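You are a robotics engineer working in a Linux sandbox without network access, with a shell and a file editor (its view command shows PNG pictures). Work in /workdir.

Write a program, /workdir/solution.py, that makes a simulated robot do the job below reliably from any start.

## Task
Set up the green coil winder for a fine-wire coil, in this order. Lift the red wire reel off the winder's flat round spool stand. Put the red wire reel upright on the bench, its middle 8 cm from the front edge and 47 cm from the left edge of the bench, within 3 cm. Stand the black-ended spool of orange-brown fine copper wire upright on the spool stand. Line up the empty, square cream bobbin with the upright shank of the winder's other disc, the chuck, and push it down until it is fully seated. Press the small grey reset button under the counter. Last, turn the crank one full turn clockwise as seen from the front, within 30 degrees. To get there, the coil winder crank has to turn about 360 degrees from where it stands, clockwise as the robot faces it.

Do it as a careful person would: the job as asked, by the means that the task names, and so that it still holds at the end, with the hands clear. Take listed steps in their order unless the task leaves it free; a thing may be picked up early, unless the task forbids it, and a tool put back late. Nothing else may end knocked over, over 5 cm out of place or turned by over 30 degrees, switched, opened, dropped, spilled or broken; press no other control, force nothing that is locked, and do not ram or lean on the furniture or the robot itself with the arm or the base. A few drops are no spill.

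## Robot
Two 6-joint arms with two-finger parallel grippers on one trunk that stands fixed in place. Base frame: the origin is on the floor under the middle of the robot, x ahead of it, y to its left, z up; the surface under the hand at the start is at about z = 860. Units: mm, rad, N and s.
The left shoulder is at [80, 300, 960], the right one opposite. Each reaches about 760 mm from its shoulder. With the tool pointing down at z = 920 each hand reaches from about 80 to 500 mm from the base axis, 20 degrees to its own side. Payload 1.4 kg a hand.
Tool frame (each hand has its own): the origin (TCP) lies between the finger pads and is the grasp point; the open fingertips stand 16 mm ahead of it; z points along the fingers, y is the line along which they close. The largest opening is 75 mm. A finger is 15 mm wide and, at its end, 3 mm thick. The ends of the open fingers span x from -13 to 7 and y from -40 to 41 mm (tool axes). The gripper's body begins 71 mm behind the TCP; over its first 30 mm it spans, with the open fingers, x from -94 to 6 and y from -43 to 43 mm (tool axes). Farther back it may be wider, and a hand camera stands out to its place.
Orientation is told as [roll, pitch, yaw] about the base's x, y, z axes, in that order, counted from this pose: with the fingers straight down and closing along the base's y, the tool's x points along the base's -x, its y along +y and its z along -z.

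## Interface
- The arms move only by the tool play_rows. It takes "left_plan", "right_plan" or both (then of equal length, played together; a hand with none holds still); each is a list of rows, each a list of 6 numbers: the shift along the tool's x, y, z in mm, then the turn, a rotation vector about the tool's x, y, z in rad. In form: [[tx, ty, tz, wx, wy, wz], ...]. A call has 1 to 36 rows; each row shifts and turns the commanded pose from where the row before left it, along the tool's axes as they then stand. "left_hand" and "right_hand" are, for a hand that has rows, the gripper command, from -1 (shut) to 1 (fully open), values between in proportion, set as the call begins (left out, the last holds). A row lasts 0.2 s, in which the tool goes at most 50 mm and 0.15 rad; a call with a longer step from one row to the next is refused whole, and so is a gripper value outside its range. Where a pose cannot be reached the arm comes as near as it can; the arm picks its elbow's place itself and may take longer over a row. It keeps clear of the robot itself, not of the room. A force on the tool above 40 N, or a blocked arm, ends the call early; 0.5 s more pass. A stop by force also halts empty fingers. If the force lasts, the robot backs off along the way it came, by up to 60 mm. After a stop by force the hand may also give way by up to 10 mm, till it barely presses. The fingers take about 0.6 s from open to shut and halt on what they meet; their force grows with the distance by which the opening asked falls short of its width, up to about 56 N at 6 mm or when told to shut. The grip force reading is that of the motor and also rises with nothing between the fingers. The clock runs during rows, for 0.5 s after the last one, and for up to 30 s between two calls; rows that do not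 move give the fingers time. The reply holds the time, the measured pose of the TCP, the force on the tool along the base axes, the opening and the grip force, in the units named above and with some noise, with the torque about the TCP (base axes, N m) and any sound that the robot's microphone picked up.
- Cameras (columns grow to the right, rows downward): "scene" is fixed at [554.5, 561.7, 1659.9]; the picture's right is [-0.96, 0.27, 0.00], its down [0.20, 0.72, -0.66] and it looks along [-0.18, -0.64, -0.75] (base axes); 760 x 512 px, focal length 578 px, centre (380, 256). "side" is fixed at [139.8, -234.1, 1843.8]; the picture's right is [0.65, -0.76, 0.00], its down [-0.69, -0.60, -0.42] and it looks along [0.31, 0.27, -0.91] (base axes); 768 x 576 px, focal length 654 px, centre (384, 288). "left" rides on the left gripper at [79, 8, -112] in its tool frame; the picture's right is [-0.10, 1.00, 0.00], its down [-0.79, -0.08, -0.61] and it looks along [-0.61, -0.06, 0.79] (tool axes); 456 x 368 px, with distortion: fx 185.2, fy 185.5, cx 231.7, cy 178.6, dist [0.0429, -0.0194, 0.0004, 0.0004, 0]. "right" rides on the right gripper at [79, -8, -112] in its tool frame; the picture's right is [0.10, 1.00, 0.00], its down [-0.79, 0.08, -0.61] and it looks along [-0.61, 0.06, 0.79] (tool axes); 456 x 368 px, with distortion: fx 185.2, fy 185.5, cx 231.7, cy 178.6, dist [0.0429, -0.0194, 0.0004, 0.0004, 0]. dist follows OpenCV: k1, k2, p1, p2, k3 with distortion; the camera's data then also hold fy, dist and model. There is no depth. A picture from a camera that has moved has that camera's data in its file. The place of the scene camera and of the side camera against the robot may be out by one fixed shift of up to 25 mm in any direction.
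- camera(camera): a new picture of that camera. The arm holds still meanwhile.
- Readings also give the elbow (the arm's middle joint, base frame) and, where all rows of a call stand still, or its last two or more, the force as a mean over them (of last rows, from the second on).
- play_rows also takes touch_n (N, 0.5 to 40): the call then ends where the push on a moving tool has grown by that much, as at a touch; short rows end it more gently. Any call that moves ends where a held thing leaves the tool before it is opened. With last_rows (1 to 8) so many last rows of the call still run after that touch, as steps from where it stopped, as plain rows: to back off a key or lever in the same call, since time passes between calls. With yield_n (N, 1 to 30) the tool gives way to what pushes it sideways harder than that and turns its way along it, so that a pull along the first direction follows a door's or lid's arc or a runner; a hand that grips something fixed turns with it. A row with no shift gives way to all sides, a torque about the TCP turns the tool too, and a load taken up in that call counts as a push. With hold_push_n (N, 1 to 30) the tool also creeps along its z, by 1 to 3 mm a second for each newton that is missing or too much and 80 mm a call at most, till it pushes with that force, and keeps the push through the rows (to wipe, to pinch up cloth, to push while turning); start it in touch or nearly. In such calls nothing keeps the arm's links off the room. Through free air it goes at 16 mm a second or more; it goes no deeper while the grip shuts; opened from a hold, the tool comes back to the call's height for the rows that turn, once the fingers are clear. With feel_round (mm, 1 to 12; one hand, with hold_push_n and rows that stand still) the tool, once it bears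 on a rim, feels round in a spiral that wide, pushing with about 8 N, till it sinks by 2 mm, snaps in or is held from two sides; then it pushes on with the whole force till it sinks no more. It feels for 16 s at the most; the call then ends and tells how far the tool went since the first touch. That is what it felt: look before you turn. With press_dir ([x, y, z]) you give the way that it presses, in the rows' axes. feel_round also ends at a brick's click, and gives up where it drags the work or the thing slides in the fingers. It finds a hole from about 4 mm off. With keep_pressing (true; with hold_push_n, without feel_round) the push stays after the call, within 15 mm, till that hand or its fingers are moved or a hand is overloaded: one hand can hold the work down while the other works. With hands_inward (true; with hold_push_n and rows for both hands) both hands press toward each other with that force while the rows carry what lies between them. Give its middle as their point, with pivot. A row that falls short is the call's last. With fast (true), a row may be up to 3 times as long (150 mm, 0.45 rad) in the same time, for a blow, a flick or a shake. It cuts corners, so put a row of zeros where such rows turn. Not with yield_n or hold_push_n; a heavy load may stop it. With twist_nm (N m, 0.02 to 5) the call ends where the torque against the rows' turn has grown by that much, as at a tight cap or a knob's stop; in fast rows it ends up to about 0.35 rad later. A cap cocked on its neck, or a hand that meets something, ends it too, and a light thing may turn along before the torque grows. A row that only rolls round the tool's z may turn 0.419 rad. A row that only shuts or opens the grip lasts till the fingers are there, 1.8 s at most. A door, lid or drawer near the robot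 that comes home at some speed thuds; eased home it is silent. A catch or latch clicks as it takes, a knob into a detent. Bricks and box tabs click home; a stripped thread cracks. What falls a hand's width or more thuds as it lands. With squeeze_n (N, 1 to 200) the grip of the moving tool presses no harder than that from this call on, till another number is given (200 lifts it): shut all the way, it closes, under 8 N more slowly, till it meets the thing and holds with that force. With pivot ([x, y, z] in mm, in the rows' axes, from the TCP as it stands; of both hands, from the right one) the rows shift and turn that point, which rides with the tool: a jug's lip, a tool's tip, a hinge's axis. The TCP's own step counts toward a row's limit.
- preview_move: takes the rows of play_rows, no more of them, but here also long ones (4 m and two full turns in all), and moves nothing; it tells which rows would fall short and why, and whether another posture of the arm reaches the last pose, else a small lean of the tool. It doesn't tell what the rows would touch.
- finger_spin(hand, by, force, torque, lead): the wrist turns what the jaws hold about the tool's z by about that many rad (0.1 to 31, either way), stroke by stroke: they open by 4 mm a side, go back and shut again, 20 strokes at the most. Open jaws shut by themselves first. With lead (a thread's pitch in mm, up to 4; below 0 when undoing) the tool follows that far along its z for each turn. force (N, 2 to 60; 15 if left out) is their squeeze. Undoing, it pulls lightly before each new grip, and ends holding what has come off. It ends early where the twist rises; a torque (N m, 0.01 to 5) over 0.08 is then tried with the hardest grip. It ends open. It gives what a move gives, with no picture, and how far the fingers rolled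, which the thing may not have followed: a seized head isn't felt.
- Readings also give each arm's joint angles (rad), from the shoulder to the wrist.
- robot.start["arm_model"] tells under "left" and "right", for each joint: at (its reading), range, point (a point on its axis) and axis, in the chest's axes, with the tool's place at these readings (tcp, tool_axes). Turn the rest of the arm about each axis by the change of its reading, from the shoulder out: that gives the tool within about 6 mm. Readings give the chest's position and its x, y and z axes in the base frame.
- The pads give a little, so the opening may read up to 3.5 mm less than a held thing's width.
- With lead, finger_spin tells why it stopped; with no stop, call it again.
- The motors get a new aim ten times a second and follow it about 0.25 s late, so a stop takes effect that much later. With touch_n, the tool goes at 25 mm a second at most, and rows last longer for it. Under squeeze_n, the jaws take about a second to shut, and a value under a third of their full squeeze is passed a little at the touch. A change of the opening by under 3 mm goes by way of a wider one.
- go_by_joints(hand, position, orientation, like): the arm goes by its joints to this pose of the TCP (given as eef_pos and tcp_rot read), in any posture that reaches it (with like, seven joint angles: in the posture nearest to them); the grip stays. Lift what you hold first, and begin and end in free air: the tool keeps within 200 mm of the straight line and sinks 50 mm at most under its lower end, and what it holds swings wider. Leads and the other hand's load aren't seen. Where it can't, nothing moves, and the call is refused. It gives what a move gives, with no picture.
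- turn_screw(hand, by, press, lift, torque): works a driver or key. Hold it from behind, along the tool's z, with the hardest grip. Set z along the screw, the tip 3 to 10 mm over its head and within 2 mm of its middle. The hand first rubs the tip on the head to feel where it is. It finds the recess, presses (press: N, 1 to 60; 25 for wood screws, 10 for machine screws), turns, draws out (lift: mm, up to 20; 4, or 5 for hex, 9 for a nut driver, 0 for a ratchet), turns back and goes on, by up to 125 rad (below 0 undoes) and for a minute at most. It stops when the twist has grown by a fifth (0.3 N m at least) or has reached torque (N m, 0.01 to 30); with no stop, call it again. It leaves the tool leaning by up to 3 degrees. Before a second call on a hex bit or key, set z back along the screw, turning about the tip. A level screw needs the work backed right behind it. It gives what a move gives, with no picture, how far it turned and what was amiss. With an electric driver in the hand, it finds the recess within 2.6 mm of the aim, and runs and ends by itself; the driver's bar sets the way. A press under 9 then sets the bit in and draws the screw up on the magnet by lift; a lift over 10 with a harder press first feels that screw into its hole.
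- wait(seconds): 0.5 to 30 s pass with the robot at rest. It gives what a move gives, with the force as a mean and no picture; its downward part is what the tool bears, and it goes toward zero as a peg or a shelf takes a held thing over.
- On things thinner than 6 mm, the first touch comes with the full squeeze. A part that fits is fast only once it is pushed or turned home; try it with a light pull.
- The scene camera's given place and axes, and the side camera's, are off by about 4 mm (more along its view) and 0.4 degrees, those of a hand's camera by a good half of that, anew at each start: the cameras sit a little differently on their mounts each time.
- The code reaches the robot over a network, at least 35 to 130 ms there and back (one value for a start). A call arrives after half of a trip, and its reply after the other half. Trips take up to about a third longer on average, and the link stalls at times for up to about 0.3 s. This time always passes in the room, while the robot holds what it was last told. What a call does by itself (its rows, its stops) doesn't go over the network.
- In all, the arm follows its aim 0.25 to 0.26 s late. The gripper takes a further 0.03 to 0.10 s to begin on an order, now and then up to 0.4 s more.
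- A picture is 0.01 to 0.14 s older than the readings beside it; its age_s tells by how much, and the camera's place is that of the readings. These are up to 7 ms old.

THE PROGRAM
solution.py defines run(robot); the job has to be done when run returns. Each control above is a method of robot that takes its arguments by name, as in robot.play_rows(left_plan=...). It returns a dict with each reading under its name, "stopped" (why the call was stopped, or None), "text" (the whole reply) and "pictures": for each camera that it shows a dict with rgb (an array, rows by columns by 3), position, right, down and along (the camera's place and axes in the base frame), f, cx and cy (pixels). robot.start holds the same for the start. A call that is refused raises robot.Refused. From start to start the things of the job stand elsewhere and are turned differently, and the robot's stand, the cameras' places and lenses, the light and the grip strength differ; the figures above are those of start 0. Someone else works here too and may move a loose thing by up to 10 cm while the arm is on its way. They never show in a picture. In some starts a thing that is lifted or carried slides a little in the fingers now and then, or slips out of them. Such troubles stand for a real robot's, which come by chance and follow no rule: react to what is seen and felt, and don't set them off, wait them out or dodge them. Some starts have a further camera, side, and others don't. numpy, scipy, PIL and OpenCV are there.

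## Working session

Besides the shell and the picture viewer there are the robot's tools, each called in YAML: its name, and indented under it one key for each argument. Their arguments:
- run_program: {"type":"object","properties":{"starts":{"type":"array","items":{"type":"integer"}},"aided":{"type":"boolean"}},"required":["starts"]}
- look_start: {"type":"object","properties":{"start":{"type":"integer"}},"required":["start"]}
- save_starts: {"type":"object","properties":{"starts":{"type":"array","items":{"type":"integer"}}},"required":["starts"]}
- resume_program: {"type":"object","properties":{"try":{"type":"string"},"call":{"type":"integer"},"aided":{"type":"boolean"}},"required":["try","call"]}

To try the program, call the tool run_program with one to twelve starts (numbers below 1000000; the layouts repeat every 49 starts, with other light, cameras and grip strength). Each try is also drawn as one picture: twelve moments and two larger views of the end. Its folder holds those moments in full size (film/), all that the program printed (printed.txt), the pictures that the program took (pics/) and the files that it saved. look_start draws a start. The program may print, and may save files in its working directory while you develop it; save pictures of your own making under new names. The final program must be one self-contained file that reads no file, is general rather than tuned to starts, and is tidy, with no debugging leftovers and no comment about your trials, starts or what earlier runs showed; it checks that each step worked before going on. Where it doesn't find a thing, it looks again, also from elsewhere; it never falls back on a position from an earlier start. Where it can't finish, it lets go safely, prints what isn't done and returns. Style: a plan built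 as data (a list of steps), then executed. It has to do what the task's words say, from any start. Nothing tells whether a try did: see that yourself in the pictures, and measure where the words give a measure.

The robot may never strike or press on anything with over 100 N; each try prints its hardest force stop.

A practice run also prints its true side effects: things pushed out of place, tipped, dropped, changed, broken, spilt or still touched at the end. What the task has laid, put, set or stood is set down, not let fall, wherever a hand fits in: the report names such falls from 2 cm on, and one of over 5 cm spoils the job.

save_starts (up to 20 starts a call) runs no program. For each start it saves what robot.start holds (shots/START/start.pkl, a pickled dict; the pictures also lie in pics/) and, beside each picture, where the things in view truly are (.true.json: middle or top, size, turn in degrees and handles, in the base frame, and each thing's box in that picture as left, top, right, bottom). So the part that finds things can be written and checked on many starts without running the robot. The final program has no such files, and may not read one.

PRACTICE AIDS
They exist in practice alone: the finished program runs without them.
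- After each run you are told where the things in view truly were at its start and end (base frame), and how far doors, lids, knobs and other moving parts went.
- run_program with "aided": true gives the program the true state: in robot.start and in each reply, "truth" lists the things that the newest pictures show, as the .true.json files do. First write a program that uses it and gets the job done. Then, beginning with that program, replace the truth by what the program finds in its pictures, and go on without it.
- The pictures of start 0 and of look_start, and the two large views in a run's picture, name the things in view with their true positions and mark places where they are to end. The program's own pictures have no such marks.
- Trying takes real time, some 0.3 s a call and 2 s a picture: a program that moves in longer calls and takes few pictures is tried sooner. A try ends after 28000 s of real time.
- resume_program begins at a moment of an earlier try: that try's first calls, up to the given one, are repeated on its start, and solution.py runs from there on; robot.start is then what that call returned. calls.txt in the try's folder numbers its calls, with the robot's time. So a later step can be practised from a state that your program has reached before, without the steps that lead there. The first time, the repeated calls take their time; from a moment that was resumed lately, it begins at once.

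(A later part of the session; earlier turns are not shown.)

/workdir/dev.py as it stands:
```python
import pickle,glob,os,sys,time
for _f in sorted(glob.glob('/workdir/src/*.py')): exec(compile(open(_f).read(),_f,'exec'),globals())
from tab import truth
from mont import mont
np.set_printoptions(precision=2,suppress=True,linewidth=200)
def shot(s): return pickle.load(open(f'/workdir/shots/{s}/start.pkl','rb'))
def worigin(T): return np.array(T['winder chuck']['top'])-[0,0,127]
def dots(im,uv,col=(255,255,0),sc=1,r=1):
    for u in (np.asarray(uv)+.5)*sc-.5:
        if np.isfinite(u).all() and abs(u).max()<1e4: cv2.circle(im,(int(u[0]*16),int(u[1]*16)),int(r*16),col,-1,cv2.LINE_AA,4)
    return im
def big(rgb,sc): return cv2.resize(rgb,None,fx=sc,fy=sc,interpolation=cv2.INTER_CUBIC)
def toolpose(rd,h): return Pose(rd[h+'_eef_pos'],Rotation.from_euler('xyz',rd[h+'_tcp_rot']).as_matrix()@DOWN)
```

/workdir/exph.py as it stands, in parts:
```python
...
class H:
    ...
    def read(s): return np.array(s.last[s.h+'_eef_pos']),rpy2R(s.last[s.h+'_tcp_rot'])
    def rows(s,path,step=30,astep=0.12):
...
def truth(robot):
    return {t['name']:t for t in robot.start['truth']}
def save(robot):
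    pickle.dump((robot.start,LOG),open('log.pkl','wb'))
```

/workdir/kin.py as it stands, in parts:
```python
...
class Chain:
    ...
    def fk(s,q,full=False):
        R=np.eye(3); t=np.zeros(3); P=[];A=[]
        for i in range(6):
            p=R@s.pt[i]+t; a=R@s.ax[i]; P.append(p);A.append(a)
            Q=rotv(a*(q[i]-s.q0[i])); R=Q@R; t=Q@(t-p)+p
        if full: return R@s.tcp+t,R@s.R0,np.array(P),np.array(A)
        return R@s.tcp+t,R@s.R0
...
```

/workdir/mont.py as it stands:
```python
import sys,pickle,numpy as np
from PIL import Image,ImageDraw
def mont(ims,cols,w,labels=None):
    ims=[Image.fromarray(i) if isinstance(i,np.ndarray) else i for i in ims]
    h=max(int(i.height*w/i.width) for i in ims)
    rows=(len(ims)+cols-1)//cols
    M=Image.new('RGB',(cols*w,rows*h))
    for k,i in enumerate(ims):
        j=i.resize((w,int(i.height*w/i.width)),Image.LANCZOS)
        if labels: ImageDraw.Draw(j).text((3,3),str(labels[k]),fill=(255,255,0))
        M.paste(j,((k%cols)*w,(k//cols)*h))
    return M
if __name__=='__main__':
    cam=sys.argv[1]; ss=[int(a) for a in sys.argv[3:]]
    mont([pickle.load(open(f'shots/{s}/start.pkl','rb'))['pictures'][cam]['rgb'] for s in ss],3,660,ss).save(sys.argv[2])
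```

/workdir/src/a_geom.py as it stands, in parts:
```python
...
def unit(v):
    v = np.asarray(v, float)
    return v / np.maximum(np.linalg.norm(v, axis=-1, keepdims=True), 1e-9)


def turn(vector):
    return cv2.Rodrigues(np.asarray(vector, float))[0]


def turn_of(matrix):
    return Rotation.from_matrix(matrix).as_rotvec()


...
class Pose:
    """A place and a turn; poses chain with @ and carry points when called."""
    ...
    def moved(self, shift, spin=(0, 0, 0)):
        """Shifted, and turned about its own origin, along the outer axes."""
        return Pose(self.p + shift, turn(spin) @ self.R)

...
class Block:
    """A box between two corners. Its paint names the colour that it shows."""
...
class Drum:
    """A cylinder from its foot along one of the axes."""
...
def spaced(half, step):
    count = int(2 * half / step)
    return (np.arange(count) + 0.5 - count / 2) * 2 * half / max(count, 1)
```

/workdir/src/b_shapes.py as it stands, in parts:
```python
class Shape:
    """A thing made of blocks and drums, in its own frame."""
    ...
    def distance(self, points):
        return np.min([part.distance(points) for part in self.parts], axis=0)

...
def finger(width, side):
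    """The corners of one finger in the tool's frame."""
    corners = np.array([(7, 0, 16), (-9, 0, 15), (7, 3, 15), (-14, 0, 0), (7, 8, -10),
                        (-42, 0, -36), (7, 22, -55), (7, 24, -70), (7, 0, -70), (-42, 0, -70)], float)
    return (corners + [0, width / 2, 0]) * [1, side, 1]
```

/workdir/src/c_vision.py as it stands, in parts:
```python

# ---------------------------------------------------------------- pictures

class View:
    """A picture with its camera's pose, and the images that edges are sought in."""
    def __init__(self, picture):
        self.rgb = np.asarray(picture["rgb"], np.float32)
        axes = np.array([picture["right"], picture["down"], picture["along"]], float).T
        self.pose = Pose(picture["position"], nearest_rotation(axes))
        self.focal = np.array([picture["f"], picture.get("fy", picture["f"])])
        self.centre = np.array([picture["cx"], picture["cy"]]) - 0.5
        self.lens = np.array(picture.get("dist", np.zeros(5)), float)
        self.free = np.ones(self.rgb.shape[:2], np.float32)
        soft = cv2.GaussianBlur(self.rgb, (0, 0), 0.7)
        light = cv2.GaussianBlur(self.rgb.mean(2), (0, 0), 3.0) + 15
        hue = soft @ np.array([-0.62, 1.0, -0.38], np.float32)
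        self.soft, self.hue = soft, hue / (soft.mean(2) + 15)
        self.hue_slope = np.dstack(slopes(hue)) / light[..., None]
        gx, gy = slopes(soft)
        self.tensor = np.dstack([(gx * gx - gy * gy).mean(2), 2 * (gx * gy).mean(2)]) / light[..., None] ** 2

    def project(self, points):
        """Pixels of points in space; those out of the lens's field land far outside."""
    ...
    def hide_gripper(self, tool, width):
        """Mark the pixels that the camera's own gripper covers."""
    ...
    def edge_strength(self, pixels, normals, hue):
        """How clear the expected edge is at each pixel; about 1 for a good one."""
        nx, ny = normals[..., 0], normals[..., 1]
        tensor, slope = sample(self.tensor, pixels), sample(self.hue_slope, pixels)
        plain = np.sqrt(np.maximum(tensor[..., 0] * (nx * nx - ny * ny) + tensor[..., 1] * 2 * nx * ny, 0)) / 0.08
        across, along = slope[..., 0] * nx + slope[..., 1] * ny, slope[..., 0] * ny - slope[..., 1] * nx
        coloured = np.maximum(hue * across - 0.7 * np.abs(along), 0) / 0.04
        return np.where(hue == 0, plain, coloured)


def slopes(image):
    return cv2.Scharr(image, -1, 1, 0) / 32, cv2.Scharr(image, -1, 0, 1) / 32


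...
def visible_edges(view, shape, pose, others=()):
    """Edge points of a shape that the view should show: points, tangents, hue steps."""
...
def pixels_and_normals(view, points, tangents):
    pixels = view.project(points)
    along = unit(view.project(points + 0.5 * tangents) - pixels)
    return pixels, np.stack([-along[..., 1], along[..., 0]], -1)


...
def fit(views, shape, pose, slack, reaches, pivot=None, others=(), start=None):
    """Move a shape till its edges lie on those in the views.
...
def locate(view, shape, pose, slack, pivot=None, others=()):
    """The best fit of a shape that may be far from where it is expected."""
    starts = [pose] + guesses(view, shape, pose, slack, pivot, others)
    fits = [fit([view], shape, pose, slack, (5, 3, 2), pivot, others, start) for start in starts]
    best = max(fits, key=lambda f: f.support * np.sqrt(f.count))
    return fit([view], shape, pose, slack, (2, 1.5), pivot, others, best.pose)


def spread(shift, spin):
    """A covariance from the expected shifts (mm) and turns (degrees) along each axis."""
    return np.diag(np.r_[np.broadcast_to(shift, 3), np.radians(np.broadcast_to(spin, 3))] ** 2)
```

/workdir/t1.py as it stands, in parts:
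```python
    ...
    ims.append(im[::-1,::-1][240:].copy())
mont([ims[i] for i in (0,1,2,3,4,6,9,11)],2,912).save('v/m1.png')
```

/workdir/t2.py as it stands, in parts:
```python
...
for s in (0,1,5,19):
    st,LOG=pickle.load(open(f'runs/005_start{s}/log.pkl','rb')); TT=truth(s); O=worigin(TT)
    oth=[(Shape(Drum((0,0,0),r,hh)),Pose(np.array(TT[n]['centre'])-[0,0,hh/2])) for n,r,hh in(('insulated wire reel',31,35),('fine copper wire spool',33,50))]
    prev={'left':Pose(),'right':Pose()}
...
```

```bash
cd /workdir; cat > t3.py <<'E'
from dev import *
from kin import Chain
F=pickle.load(open('fits.pkl','rb'))
def analyse(s,h,use,verbose=False):
    st=shot(s);C=Chain(st,h);rows=[];ys=[];Ws=[];qp=None;extra=[]
    for k in range(52):
        d=F[s,k]
        if d['h']!=h: continue
        q=np.array(d['rd'][h+'_joint angles'])[[0,1,3,4,5,6]]
        T=Pose(*d['T']);tr=Pose(*d['true']);p,R,P,A=C.fk(q,True)
        J=np.vstack([np.cross(A,p-P).T,A.T])
        coms=[(P[1]+P[2])/2,(P[2]+P[3])/2,(P[3]+P[4])/2,P[5],T([-44,0,-90])];ms=[1.3,1.0,.4,.35,.65]
        tau=np.array([sum(np.cross(c-P[i],[0,0,-9.8*m/1000])@A[i] for j,(c,m) in enumerate(zip(coms,ms)) if j+1>=i) for i in range(6)])
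        dq=np.zeros(6) if qp is None else np.clip((q-qp)/0.03,-1,1); qp=q
        M=np.block([[T.R,np.zeros((3,3))],[np.zeros((3,3)),T.R]])
        parts=dict(off=J*.05,mount=M*[2,2,2,.005,.005,.005],tool=M*[5,5,5,.05,.05,.05],sag=J*tau*.01,back=J*dq*.01,gain=J*(q-C.q0)*.03,sgn=J*np.tanh(tau/.05)*.01,base=np.eye(6)[:,:3]*5,
             sin=np.hstack([J*np.sin(q)*.02,J*np.cos(q)*.02]))
        rows.append(np.hstack([parts[u] for u in use])); ys.append(T.gap(tr))
        cov=np.linalg.inv(d['info'])*6+spread(.3,.05); Ws.append(np.linalg.inv(cov)); extra.append((q,tau,dq,J))
    H=sum(r.T@W@r for r,W in zip(rows,Ws));b=sum(r.T@W@y for r,W,y in zip(rows,Ws,ys))
    x=np.linalg.solve(H+np.eye(len(H)),b); res=np.array([y-r@x for r,y in zip(rows,ys)]); res[:,3:]*=57.3
    return x,res,extra,ys
if __name__=='__main__':
  for use in (['tool'],['off','mount'],['off','mount','sag'],['off','mount','back'],['off','mount','gain'],['off','mount','sgn'],['off','mount','sag','back'],['off','mount','sag','back','gain'],['off','tool','base','sag','back','gain','sin']):
    print(use,np.sqrt(np.mean([analyse(s,h,use)[1]**2 for s in (0,1,5,19) for h in('left','right')],(0,1))))
  for s in (0,1,5,19):
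    for h in('left','right'):
        x,res,_,ys=analyse(s,h,['off','mount','sag','back']);print(s,h,'off',np.degrees(x[:6]*.05),'mnt',x[6:9]*2,'sag',np.degrees(x[12:18]*.01),'back',np.degrees(x[18:]*.01),res.std(0))
E
python3 t3.py
```

```text
['tool'] [2.78 2.5  3.06 1.   1.26 0.57]
['off', 'mount'] [2.73 2.28 2.12 0.4  0.49 0.42]
['off', 'mount', 'sag'] [2.56 2.03 1.88 0.35 0.49 0.37]
['off', 'mount', 'back'] [2.72 2.16 2.09 0.4  0.47 0.42]
['off', 'mount', 'gain'] [1.87 1.84 1.86 0.34 0.48 0.35]
['off', 'mount', 'sgn'] [2.67 2.27 2.13 0.4  0.49 0.41]
['off', 'mount', 'sag', 'back'] [2.59 1.97 1.87 0.35 0.5  0.38]
['off', 'mount', 'sag', 'back', 'gain'] [1.9  1.76 1.81 0.35 0.47 0.36]
['off', 'tool', 'base', 'sag', 'back', 'gain', 'sin'] [1.87 1.56 1.55 0.32 0.43 0.33]
0 left off [ 0.25  2.81 -4.45  2.6   1.63 -4.79] mnt [-1.8  -0.79 -3.19] sag [ 0.   -0.1   0.48 -0.08 -0.47 -0.  ] back [-0.13  0.01  0.    0.   -0.08 -0.03] [2.87 2.2  1.76 0.31 0.62 0.36]
0 right off [ 0.28  1.65 -3.94  1.97  1.1  -0.59] mnt [-0.77 -1.28 -4.37] sag [ 0.   -0.04  0.36 -0.32  0.8  -0.01] back [-0.11 -0.02  0.01  0.03 -0.07 -0.09] [1.79 0.8  1.45 0.16 0.35 0.26]
1 left off [-0.7   4.23 -7.69  6.2  -0.55 -6.06] mnt [-1.28  3.1   2.96] sag [ 0.   -0.14  0.71 -0.8  -1.49  0.01] back [-0.14  0.    0.06 -0.04 -0.02 -0.18] [1.85 1.81 1.63 0.33 0.45 0.28]
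1 right off [-1.5   1.01 -2.58  1.65 -3.8  -1.14] mnt [-2.07 -0.78 -5.56] sag [ 0.   -0.01  0.26 -0.55  0.8   0.  ] back [-0.01  0.03  0.02 -0.03  0.04  0.04] [1.38 1.69 1.8  0.26 0.37 0.32]
5 left off [-0.14  1.68 -3.6   1.6  -0.51 -2.19] mnt [ 1.9  -0.52 -5.99] sag [ 0.   -0.07  0.36 -0.35 -0.08 -0.  ] back [-0.12  0.04  0.05  0.02 -0.02 -0.01] [2.13 2.37 1.75 0.33 0.54 0.39]
5 right off [ 0.64 -2.42  2.52 -3.02 -0.44  2.53] mnt [ 3.03  0.62 -7.9 ] sag [ 0.    0.14 -0.17 -0.68  1.71  0.01] back [-0.06  0.01  0.03  0.02  0.02 -0.04] [1.83 2.43 2.58 0.41 0.51 0.34]
19 left off [-0.18  1.49 -2.44  1.61  0.39  0.55] mnt [ 2.85  2.99 -6.08] sag [ 0.   -0.03  0.23 -0.03  0.44  0.  ] back [-0.15 -0.04 -0.02  0.01 -0.03  0.03] [1.92 1.97 1.62 0.26 0.43 0.35]
19 right off [ 0.23 -0.75 -0.71 -0.59 -0.73 -3.62] mnt [-0.21  1.28 -5.26] sag [ 0.    0.06  0.14 -0.3   0.98  0.  ] back [-0.01 -0.01  0.01  0.02  0.07 -0.01] [2.08 1.17 1.56 0.21 0.27 0.28]
```

```bash
cd /workdir; cat > t4.py <<'E'
from dev import *
F=pickle.load(open('fits.pkl','rb'))
P0=dict(xb=80,yl=70,yr=-190,zt=120,zb=5,xf=-80,xd=-78,dz=120,dl=70,dr=-190,db=5,gl=67.5,gr=-187.5,gt=117.5,gb=7.5,cx=-81,cl=38,cr=-28,cb=61,ct=91,bw=8,bh=6,
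 rc=41.6,zc=122,rs=47.5,zs=120,sh=8,shh=141,bi=27.5,bo=31.5,bl=15,bt=135,pin=34,pr=2,ph=140,px=70,py=-70,pp=3,hr=9,hx=-106,kr=9,k0=-105,k1=-155,ar=5,ax=-100,sy=-135,sx=20)
def model(p):
    g=lambda k:p[k]
    return Shape(Block((-79,g('yr'),g('zb')),(g('xb'),g('yl'),g('zt')),'green'),
     Block((g('xf'),g('dr'),g('db')),(g('xd'),g('dl'),g('dz'))),
     Block((g('xf')-.1,g('gr'),g('gb')),(g('xf'),g('gl'),g('gt')),'green'),
     Block((g('cx'),g('cr'),g('cb')),(-80,g('cl'),g('ct'))),
     Block((-86,5-g('bw'),38-g('bh')),(-80,5+g('bw'),38+g('bh'))),
     Drum((0,0,g('zc')),g('rc'),127-g('zc')),Drum((g('sx'),g('sy'),g('zs')),g('rs'),124-g('zs')),
     Drum((0,0,127),g('sh'),g('shh')-127),
     *[Block((s*g('bi'),-g('bl'),127),(s*g('bo'),g('bl'),g('bt'))) for s in(-1,1)],
     *[Block((-g('bl'),s*g('bi'),127),(g('bl'),s*g('bo'),g('bt'))) for s in(-1,1)],
     *[Drum((20+a*g('pin'),-135+b*g('pin'),124),g('pr'),g('ph')-124) for a in(-1,1) for b in(-1,1)],
     Drum((g('px'),g('py'),120),g('pp'),30),
     Drum((-80,-120,75),g('hr'),g('hx')+80,axis=0),Drum((g('k0'),-120,25),g('kr'),g('k1')-g('k0'),axis=0),Drum((g('ax'),-120,25),g('ar'),50))
if __name__=='__main__':
  V=[]
  for s in (0,1,5,19):
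    st,LOG=pickle.load(open(f'runs/005_start{s}/log.pkl','rb')); TT=truth(s); O=worigin(TT)
    oth=[(Shape(Drum((0,0,0),r,hh)),Pose(np.array(TT[n]['centre'])-[0,0,hh/2]-O)) for n,r,hh in(('insulated wire reel',32,36),('fine copper wire spool',34,51))]
    for k,(rd,h,r) in enumerate(LOG):
        v=View(r['pictures'][h]); T=toolpose(rd,h); v.hide_gripper(T,rd[h+'_width'])
        v.pose=Pose(-O)@Pose(*F[s,k]['true'])@T.inv@v.pose; V.append((v,oth))
  p=dict(P0);keys=list(p)
  def params(part):
      return np.r_[part.mid,part.half] if isinstance(part,Block) else np.r_[part.mid,part.radius,part.half,0]
  for it in range(6):
    S=model(p); base=np.array([params(x) for x in S.parts])
    D=np.array([np.array([params(x) for x in model({**p,k:p[k]+.01}).parts])-base for k in keys])/.01
    H=np.zeros((len(keys),)*2);b=np.zeros(len(keys));sup=[];back=[]
    for v,oth in V:
        pts,tan,hue=visible_edges(v,S,Pose(),oth)
        def edge_d(x):
            if isinstance(x,Block): return np.sort(np.abs(np.abs(pts-x.mid)-x.half),1)[:,1]+np.abs(x.distance(pts))
            return np.abs(np.linalg.norm((pts-x.mid)@x.across.T,axis=1)-x.radius)+np.abs(x.distance(pts))
        idx=np.argmin([edge_d(x) for x in S.parts],0)
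        px,n=pixels_and_normals(v,pts,tan);off=np.arange(-3,3.1,.5);line=px[:,None]+off[:,None]*n[:,None]
        st=v.edge_strength(line,n[:,None],hue[:,None]);lo,mi,hi=st[:,:-2],st[:,1:-1],st[:,2:]
        cl=np.tanh(mi)*((mi>=lo)&(mi>hi)&(mi>.3));be=np.argmax(cl*np.exp(-(off[1:-1]/2)**2),1);lo,mi,hi,cl=(x[np.arange(len(be)),be] for x in(lo,mi,hi,cl))
        gap=off[be+1]+.25*np.clip((hi-lo)/np.maximum(2*mi-lo-hi,1e-6),-1,1);w=cl/(1+(gap/(1.5 if it<2 else .9))**2)**2
        pull=np.stack([((v.project(pts+d)-px)*n).sum(1) for d in np.eye(3)],1)
        Jp=np.c_[pull,np.cross(pts,pull)];Jm=np.zeros((len(pts),len(keys)))
        for i,x in enumerate(S.parts):
            m=idx==i;q=pts[m]-x.mid
            if isinstance(x,Block): G=np.c_[pull[m],pull[m]*q/x.half]
            else: G=np.c_[pull[m],(pull[m]*((q@x.across.T)@x.across)).sum(1)/x.radius,(pull[m]@x.axis)*(q@x.axis)/x.half,np.zeros(m.sum())]
            Jm[m]=G@D[:,i].T
        A=np.linalg.inv((Jp.T*w)@Jp+np.eye(6)*1e-3);B=(Jp.T*w)@Jm;c=Jp.T@(w*gap)
        H+=(Jm.T*w)@Jm-B.T@A@B;b+=Jm.T@(w*gap)-B.T@A@c;back.append((A,B,c));sup.append((cl*(abs(gap)<1)).mean())
    pri=np.array([1e5 if k in('sx','sy') else 3 for k in keys]);dx=np.linalg.solve(H+np.diag(pri),b-pri*np.array([p[k]-P0[k] for k in keys]))
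    for k,d in zip(keys,dx):p[k]+=d
    for (v,_),(A,B,c) in zip(V,back):
        m=A@(c-B@dx);v.pose=Pose(m[:3],turn(m[3:])).inv@v.pose
    print(it,np.mean(sup))
  print({k:round(float(x),1) for k,x in p.items()})
  pickle.dump(p,open('wp.pkl','wb'))
  ims=[]
  for i in np.argsort([np.linalg.norm(v.pose.p-[-40,-60,100]) for v,_ in V])[[0,3,8,20]]:
    v,oth=V[i];P,T,Hh=visible_edges(v,model(p),Pose(),oth);im=big(v.rgb.astype(np.uint8),4);dots(im,v.project(P[Hh!=0]),sc=4);dots(im,v.project(P[Hh==0]),(255,0,255),sc=4)
    u=v.project([-40,-60,100])*4;x=int(np.clip(u[0]-480,0,1824-960));y=int(np.clip(u[1]-300,0,1472-600));ims.append(im[y:y+600,x:x+960][::-1,::-1].copy())
  mont(ims,2,960).save('v/m1.png')
E
python3 t4.py
```

```text
0 0.5506093118011912
1 0.5971174044442356
2 0.6201672831570908
3 0.6230630241159256
4 0.6236453945295075
5 0.6242068572553752
{'xb': 79.7, 'yl': 68.9, 'yr': -189.6, 'zt': 119.4, 'zb': 6.9, 'xf': -80.6, 'xd': -80.3, 'dz': 120.9, 'dl': 69.8, 'dr': -189.6, 'db': 6.0, 'gl': 66.4, 'gr': -185.9, 'gt': 116.1, 'gb': 10.9, 'cx': -81.0, 'cl': 38.1, 'cr': -27.4, 'cb': 60.2, 'ct': 91.4, 'bw': 8.4, 'bh': 5.6, 'rc': 42.0, 'zc': 123.2, 'rs': 47.5, 'zs': 122.3, 'sh': 7.4, 'shh': 142.2, 'bi': 28.0, 'bo': 31.0, 'bl': 15.2, 'bt': 134.1, 'pin': 33.2, 'pr': 2.1, 'ph': 139.9, 'px': 70.7, 'py': -69.8, 'pp': 2.8, 'hr': 9.1, 'hx': -103.7, 'kr': 9.3, 'k0': -102.5, 'k1': -152.4, 'ar': 4.3, 'ax': -98.3, 'sy': -135.0, 'sx': 20.0}
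```

View /workdir/v/m1.png

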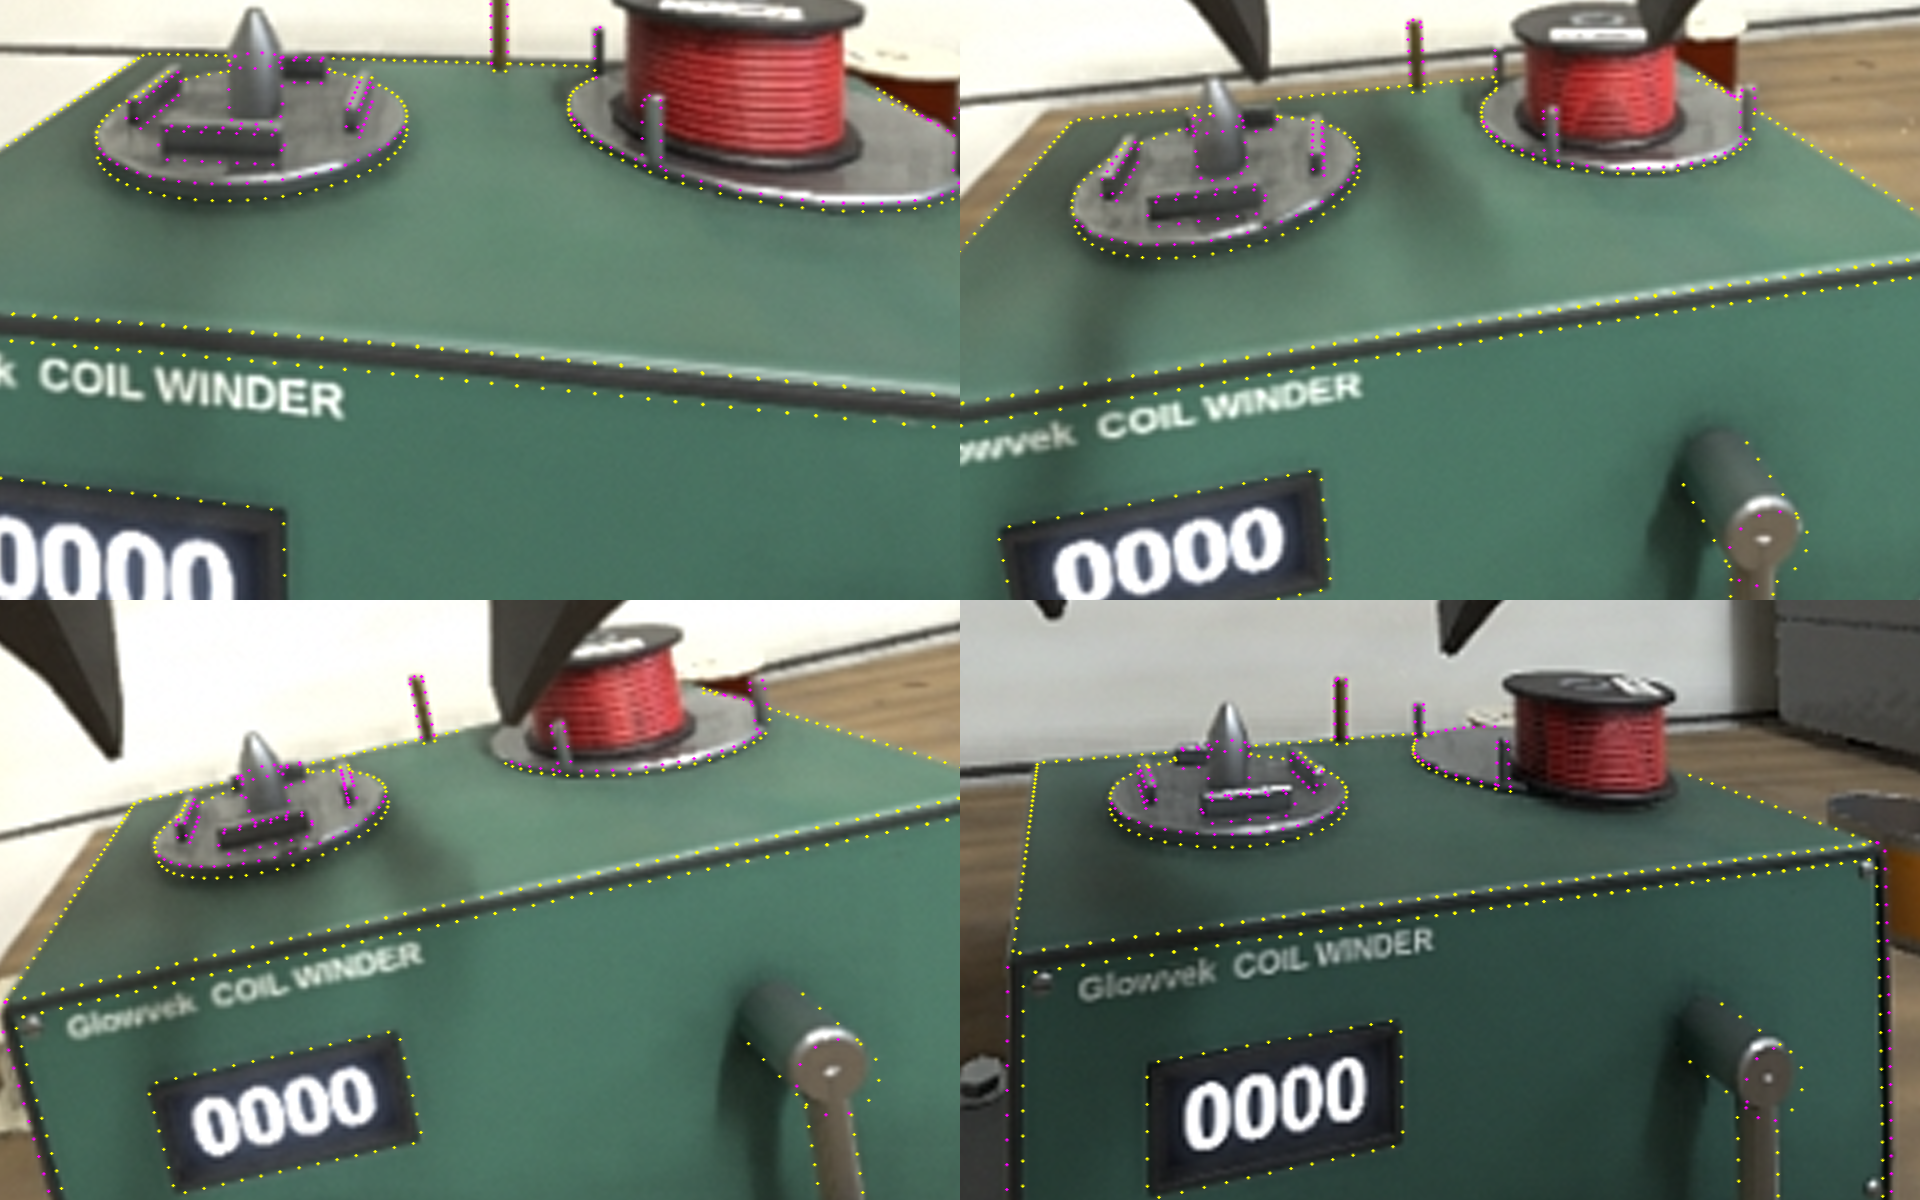

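```bash
cd /workdir; cat > t5.py <<'E'
from dev import *
from t4 import model
import t3
F=pickle.load(open('fits.pkl','rb'));S=model(pickle.load(open('wp.pkl','rb')))
for s in (0,1,5,19):
    st,LOG=pickle.load(open(f'runs/005_start{s}/log.pkl','rb')); TT=truth(s); O=worigin(TT)
    oth=[(Shape(Drum((0,0,0),r,hh)),Pose(np.array(TT[n]['centre'])-[0,0,hh/2])) for n,r,hh in(('insulated wire reel',31,35),('fine copper wire spool',33,50))]
    for k,(rd,h,r) in enumerate(LOG):
        v=View(r['pictures'][h]); T=toolpose(rd,h); v.hide_gripper(T,rd[h+'_width']);d=F[s,k]
        f=fit([v],S,Pose(O),spread(30,10),(3,2,2,1.5,1.5),T.p,oth,T@Pose(*d['true']).inv@Pose(O))
        true=Pose(O)@f.pose.inv@T; d.update(true=(true.p,true.R),sup=f.support,info=f.information)
print(np.mean([d['sup'] for d in F.values()]))
pickle.dump(F,open('fits.pkl','wb'))
E
python3 t5.py; python3 t3.py | head -9
python3 - <<'E'
s=open('src/c_vision.py').read()
s=s.replace("return np.where(hue == 0, plain, coloured)","return plain * np.where(hue == 0, 1, np.minimum(2 * coloured, 1))")
s=s.replace("np.dstack(slopes(hue)) / light","np.dstack(slopes(cv2.GaussianBlur(hue, (0, 0), 0.8))) / light").replace("0.7 * np.abs(along), 0) / 0.04","0.7 * np.abs(along), 0) / 0.03")
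open('src/c_vision.py','w').write(s)
E
python3 t4.py; python3 t5.py; python3 t3.py
```

```text
0.6137153514661393
['tool'] [2.14 2.24 2.88 0.94 1.12 0.46]
['off', 'mount'] [1.84 1.39 1.84 0.34 0.3  0.24]
['off', 'mount', 'sag'] [1.51 1.33 1.68 0.28 0.3  0.23]
['off', 'mount', 'back'] [1.81 1.18 1.82 0.32 0.28 0.25]
['off', 'mount', 'gain'] [1.36 1.26 1.69 0.29 0.3  0.23]
['off', 'mount', 'sgn'] [1.8  1.4  1.85 0.34 0.29 0.24]
['off', 'mount', 'sag', 'back'] [1.54 1.18 1.67 0.27 0.3  0.22]
['off', 'mount', 'sag', 'back', 'gain'] [1.29 1.06 1.66 0.28 0.28 0.22]
['off', 'tool', 'base', 'sag', 'back', 'gain', 'sin'] [1.05 0.68 1.29 0.23 0.22 0.17]
0 0.569200330700843
1 0.6436865694685617
2 0.6758223462023571
3 0.682656052773569
4 0.6846517787902294
5 0.6867490410625592
{'xb': 80.6, 'yl': 68.9, 'yr': -189.3, 'zt': 119.3, 'zb': 6.6, 'xf': -80.2, 'xd': -80.1, 'dz': 120.4, 'dl': 70.0, 'dr': -189.7, 'db': 6.2, 'gl': 66.4, 'gr': -185.7, 'gt': 116.2, 'gb': 6.3, 'cx': -80.5, 'cl': 38.1, 'cr': -27.2, 'cb': 60.3, 'ct': 91.4, 'bw': 8.0, 'bh': 4.9, 'rc': 42.0, 'zc': 121.1, 'rs': 47.3, 'zs': 120.9, 'sh': 7.2, 'shh': 142.3, 'bi': 28.2, 'bo': 30.4, 'bl': 15.4, 'bt': 133.8, 'pin': 33.2, 'pr': 2.1, 'ph': 139.7, 'px': 71.1, 'py': -69.9, 'pp': 2.8, 'hr': 8.5, 'hx': -102.6, 'kr': 9.2, 'k0': -102.2, 'k1': -152.0, 'ar': 4.7, 'ax': -98.1, 'sy': -135.0, 'sx': 20.0}
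0.6770482440926612
['tool'] [2.37 2.55 2.49 0.91 1.18 0.41]
['off', 'mount'] [2.03 1.64 1.69 0.32 0.38 0.3 ]
['off', 'mount', 'sag'] [1.7  1.54 1.46 0.26 0.34 0.29]
['off', 'mount', 'back'] [2.   1.44 1.68 0.31 0.36 0.31]
['off', 'mount', 'gain'] [1.58 1.47 1.41 0.27 0.33 0.27]
['off', 'mount', 'sgn'] [1.98 1.66 1.69 0.33 0.37 0.3 ]
['off', 'mount', 'sag', 'back'] [1.71 1.4  1.47 0.26 0.34 0.28]
['off', 'mount', 'sag', 'back', 'gain'] [1.48 1.32 1.36 0.27 0.3  0.26]
['off', 'tool', 'base', 'sag', 'back', 'gain', 'sin'] [1.21 1.01 1.1  0.22 0.25 0.21]
0 left off [ 0.36  2.39 -4.47  2.6   1.73 -4.77] mnt [-1.63 -2.68 -0.09] sag [ 0.   -0.07  0.46  0.29 -0.2  -0.01] back [-0.13  0.   -0.01  0.   -0.11 -0.08] [1.5  1.53 0.99 0.2  0.25 0.29]
0 right off [ 0.38  1.02 -2.66  1.38  1.21 -0.39] mnt [ 0.41  0.23 -2.04] sag [ 0.   -0.01  0.19  0.14  0.62 -0.01] back [-0.13 -0.02  0.   -0.   -0.08 -0.09] [1.28 0.89 1.49 0.19 0.22 0.18]
1 left off [-0.52  3.26 -6.85  5.74 -0.51 -6.08] mnt [-1.62  3.17  7.09] sag [ 0.   -0.09  0.65 -0.34 -1.01  0.03] back [-0.14 -0.02  0.03 -0.03 -0.   -0.17] [1.1  1.74 0.87 0.19 0.25 0.28]
1 right off [-1.34  0.29 -1.48  0.94 -3.78 -0.99] mnt [-1.93  0.21 -3.73] sag [ 0.    0.02  0.17 -0.15  0.87  0.  ] back [-0.05  0.03  0.01 -0.02  0.   -0.02] [1.25 0.78 1.46 0.2  0.31 0.2 ]
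5 left off [-0.13  0.62 -1.8   0.85 -0.52 -2.26] mnt [ 1.31 -2.11 -3.77] sag [ 0.   -0.    0.17  0.16  0.11  0.  ] back [-0.15  0.02  0.03  0.   -0.07 -0.03] [0.93 1.14 0.97 0.14 0.22 0.22]
5 right off [ 0.61 -3.19  3.01 -3.43 -0.52  2.65] mnt [ 3.62  3.65 -4.55] sag [ 0.    0.18 -0.22 -0.06  2.08  0.01] back [-0.06  0.01  0.02  0.01  0.02  0.04] [1.44 1.61 2.41 0.26 0.41 0.18]
19 left off [-0.04  0.64 -1.94  1.44  0.47  0.58] mnt [ 2.69  1.42 -2.54] sag [ 0.    0.01  0.21  0.24  0.85 -0.  ] back [-0.12 -0.01 -0.02 -0.01 -0.04 -0.05] [0.89 1.18 1.07 0.18 0.22 0.22]
19 right off [ 0.25 -1.41  0.4  -0.99 -0.75 -3.5 ] mnt [ 0.66  3.16 -2.8 ] sag [0.   0.08 0.01 0.08 1.28 0.01] back [-0.03 -0.04 -0.04 -0.04  0.04 -0.02] [1.17 1.02 1.39 0.19 0.23 0.14]
```

```bash
cd /workdir
python3 - <<'E'
from dev import *
for h in('left','right'):
    M=[toolpose(shot(s),h).inv@View(shot(s)['pictures'][h]).pose for s in range(49)]
    print(h,np.mean([m.p for m in M],0),np.std([m.p for m in M],0),np.degrees(np.std([turn_of(m.R@M[0].R.T) for m in M],0)),[(p['f'],p['cx'],p['cy'],p['rgb'].shape[:2]) for p in [shot(s)['pictures'][h] for s in (0,1,2,3)]])
ims=[];lab=[]
for s in (0,1,5,19):
    st,LOG=pickle.load(open(f'runs/005_start{s}/log.pkl','rb'))
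    for h in('left','right'):
        L=[(rd,r) for rd,g,r in LOG if g==h and rd[h+'_width']>74]
        im=np.percentile([r['pictures'][h]['rgb'] for rd,r in L],90,axis=0).astype(np.uint8)
        rd,r=L[0];v=View(r['pictures'][h]);T=toolpose(rd,h);B=big(im,4)
        for sd in(-1,1): dots(B,v.project(T(finger(75,sd))),(255,0,0),4,2)
        u=(v.project(T([0,0,0]))*4).astype(int);ims.append(B[u[1]-120:u[1]+120,u[0]-240:u[0]+240][::-1,::-1].copy());lab.append(f'{s}{h} {rd[h+"_width"]}')
mont(ims,4,480,lab).save('v/m1.png')
E
```

```text
left [  79.48    7.8  -111.61] [0.6  0.54 0.19] [0.06 0.06 0.07] [(185.2, 231.7, 178.6, (368, 456)), (185.2, 231.7, 178.6, (368, 456)), (185.2, 231.7, 178.6, (368, 456)), (185.2, 231.7, 178.6, (368, 456))]
right [  79.58   -7.82 -111.01] [0.36 0.25 0.3 ] [0.05 0.07 0.07] [(185.2, 231.7, 178.6, (368, 456)), (185.2, 231.7, 178.6, (368, 456)), (185.2, 231.7, 178.6, (368, 456)), (185.2, 231.7, 178.6, (368, 456))]
```

View /workdir/v/m1.png

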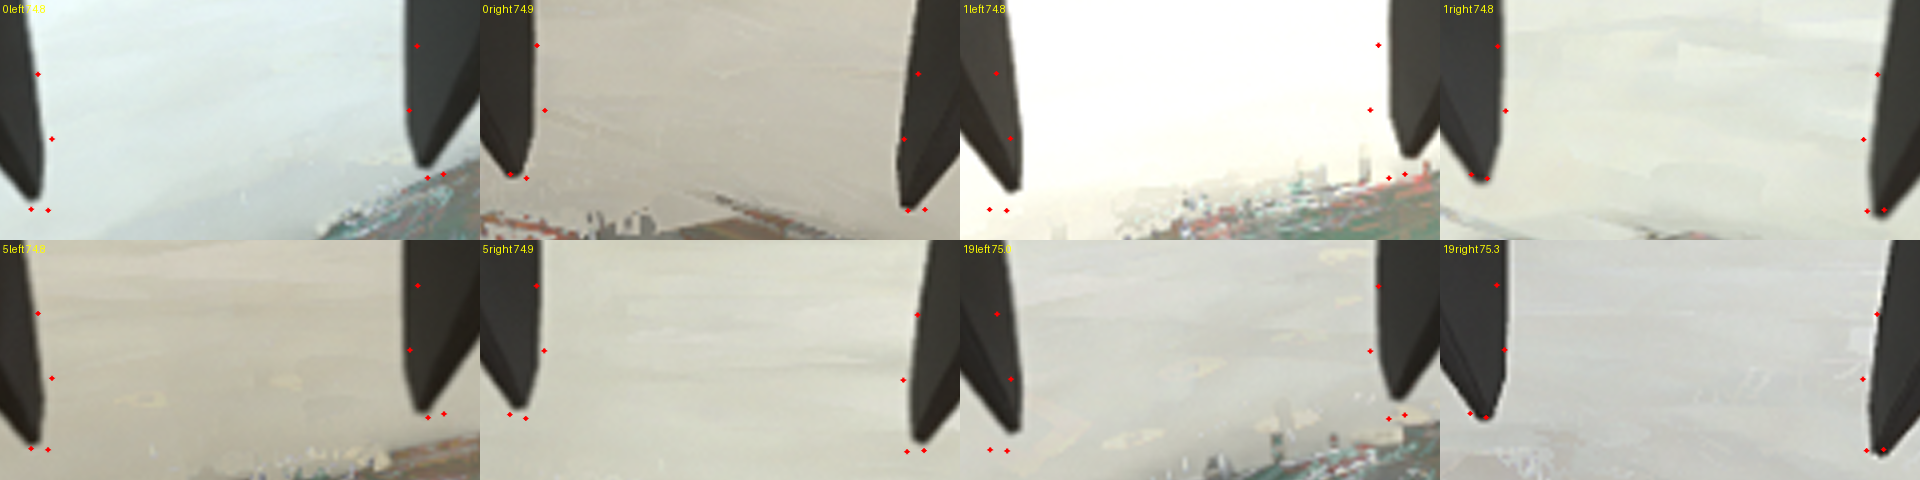

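```bash
cd /workdir; cat >> src/b_shapes.py <<'E'


class Wire:
    """An outline given as chains of corners, for what is always seen from one place."""

    hues = np.zeros(1)

    def __init__(self, *chains):
        pieces = [(np.array(a), np.subtract(b, a)) for chain in chains for a, b in zip(chain, chain[1:])]
        runs = [(a + d / 2 + spaced(np.linalg.norm(d) / 2, 1.5)[:, None] * unit(d), unit(d)) for a, d in pieces]
        self.points = np.concatenate([points for points, _ in runs])
        self.tangents = np.concatenate([np.tile(d, (len(points), 1)) for points, d in runs])

    def outline(self, eye, pixel):
        return self.points, self.tangents, np.zeros(len(self.points))
E
cat > t6.py <<'E'
from dev import *
V=[]
for s in (0,1,5,19):
    st,LOG=pickle.load(open(f'runs/005_start{s}/log.pkl','rb'))
    for k in (10,15,20,36,40,45):
        rd,h,r=LOG[k];v=View(r['pictures'][h]);v.pose=toolpose(rd,h).inv@v.pose;V.append([v,Pose(),h,1])
for s in range(49):
    for h in('left','right'):
        v=View(shot(s)['pictures'][h]);v.pose=toolpose(shot(s),h).inv@v.pose;V.append([v,Pose(),h,0])
def mk(p):
    ch=[(6.5,p[0],-50),(6.5,p[1],-35),(6.5,p[2],-20),(6.5,p[3],-8),(6.5,p[4],p[5]),(p[6],0,15),(p[7],0,0),(p[8],0,-14),(p[9],0,-26)]
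    return Wire(*[[(x,s*(37.5+y),z) for x,y,z in ch] for s in(-1,1)])
p=np.array([21,16,10,6,1.5,15.5,-6,-14,-24,-36.])
SL=spread(2.5,.2)
for it in range(4):
    W=mk(p);sup=[]
    for e in V:
        f=locate(e[0],W,Pose(),SL,e[0].pose.p) if it in(0,2) else fit([e[0]],W,Pose(),SL,(2,1.5),e[0].pose.p,(),e[1]);e[1]=f.pose;sup.append(f.support)
    sup=np.array(sup);good=sup>np.percentile(sup,25)
    sh=np.array([e[1].p for e in V]);m=sh[24:][good[24:]].mean(0);print(it,sup[:24].mean(),sup[24:].mean(),'mean',m,'sd',sh[good].std(0))
    for e in V: e[1]=e[1].moved(-m*[1,0,1]*.8) if it<3 else e[1]
    def score(p):
        W=mk(p);t=0
        for e,g in list(zip(V,good))[:70]:
            if g: px,n=pixels_and_normals(e[0],e[1](W.points),W.tangents@e[1].R.T);t+=np.sqrt(e[0].edge_strength(px,n,np.zeros(len(px)))).mean()
        return t
    for rep in range(2):
      for i in range(len(p)):
        c=p[i]+np.linspace(-3,3,13)/(1+rep*3)*(2 if i>5 else 1);p[i]=c[np.argmax([score(np.r_[p[:i],x,p[i+1:]]) for x in c])]
    print(p)
for e in V[:24]: print(e[2],e[1].p,end=';')
W=mk(p);ims=[]
for e in V[:24:3]:
    v=e[0];B=big(v.rgb.astype(np.uint8),2);dots(B,v.project(e[1](W.points)),(255,0,0),2,.8);u=(v.project([0,0,0])*2).astype(int);ims.append(B[u[1]-60:u[1]+150,u[0]-240:u[0]+240][::-1,::-1].copy())
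mont(ims,4,480).save('v/m1.png')
E
python3 t6.py
```

```text
0 0.8641445920372014 0.7072183529428898 mean [-0.06 -0.17  2.37] sd [2.02 1.56 1.92]
[ 22.75  16.88  10.     6.38   1.75  15.5   -3.75 -18.25 -26.   -35.  ]
1 0.9262619256693373 0.7598587420618804 mean [-0.29 -0.15  1.06] sd [2.1  1.63 2.14]
[ 22.75  16.88  10.     6.25   1.75  15.5   -3.75 -19.   -27.   -36.  ]
2 0.917896448794577 0.7555065443594554 mean [ 0.08 -0.26  0.41] sd [2.08 1.6  2.22]
[ 23.    16.88  10.38   6.25   1.88  15.5   -2.25 -19.   -27.   -36.  ]
3 0.9209077418753937 0.7577483642329853 mean [-0.03 -0.22  0.26] sd [2.08 1.61 2.15]
[ 22.88  16.88  10.25   6.25   1.88  15.5   -2.25 -19.   -26.5  -35.5 ]
left [-0.52  1.57 -0.8 ];left [-0.78  1.43 -0.98];left [-1.17  1.03 -0.61];right [0.99 0.93 0.31];right [0.77 1.2  0.58];right [1.1 1.2 0.2];left [-1.02 -2.65 -2.36];left [-1.25 -2.88 -2.5 ];left [-1.17 -3.28 -2.94];right [ 2.42 -0.86 -0.95];right [ 2.54 -0.86 -0.64];right [ 2.25 -0.72 -0.77];left [-0.92  2.11  0.25];left [-0.46  1.7   0.26];left [-0.93  1.73  1.08];right [ 0.83 -0.44 -2.94];right [ 0.45 -0.54 -2.79];right [ 0.65 -0.27 -2.66];left [-3.68 -1.89  1.04];left [-3.81 -1.85  1.08];left [-3.7  -1.9   0.85];right [ 1.28 -1.45  1.65];right [ 1.46 -1.55  0.99];right [ 0.98 -1.57  0.87];
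```

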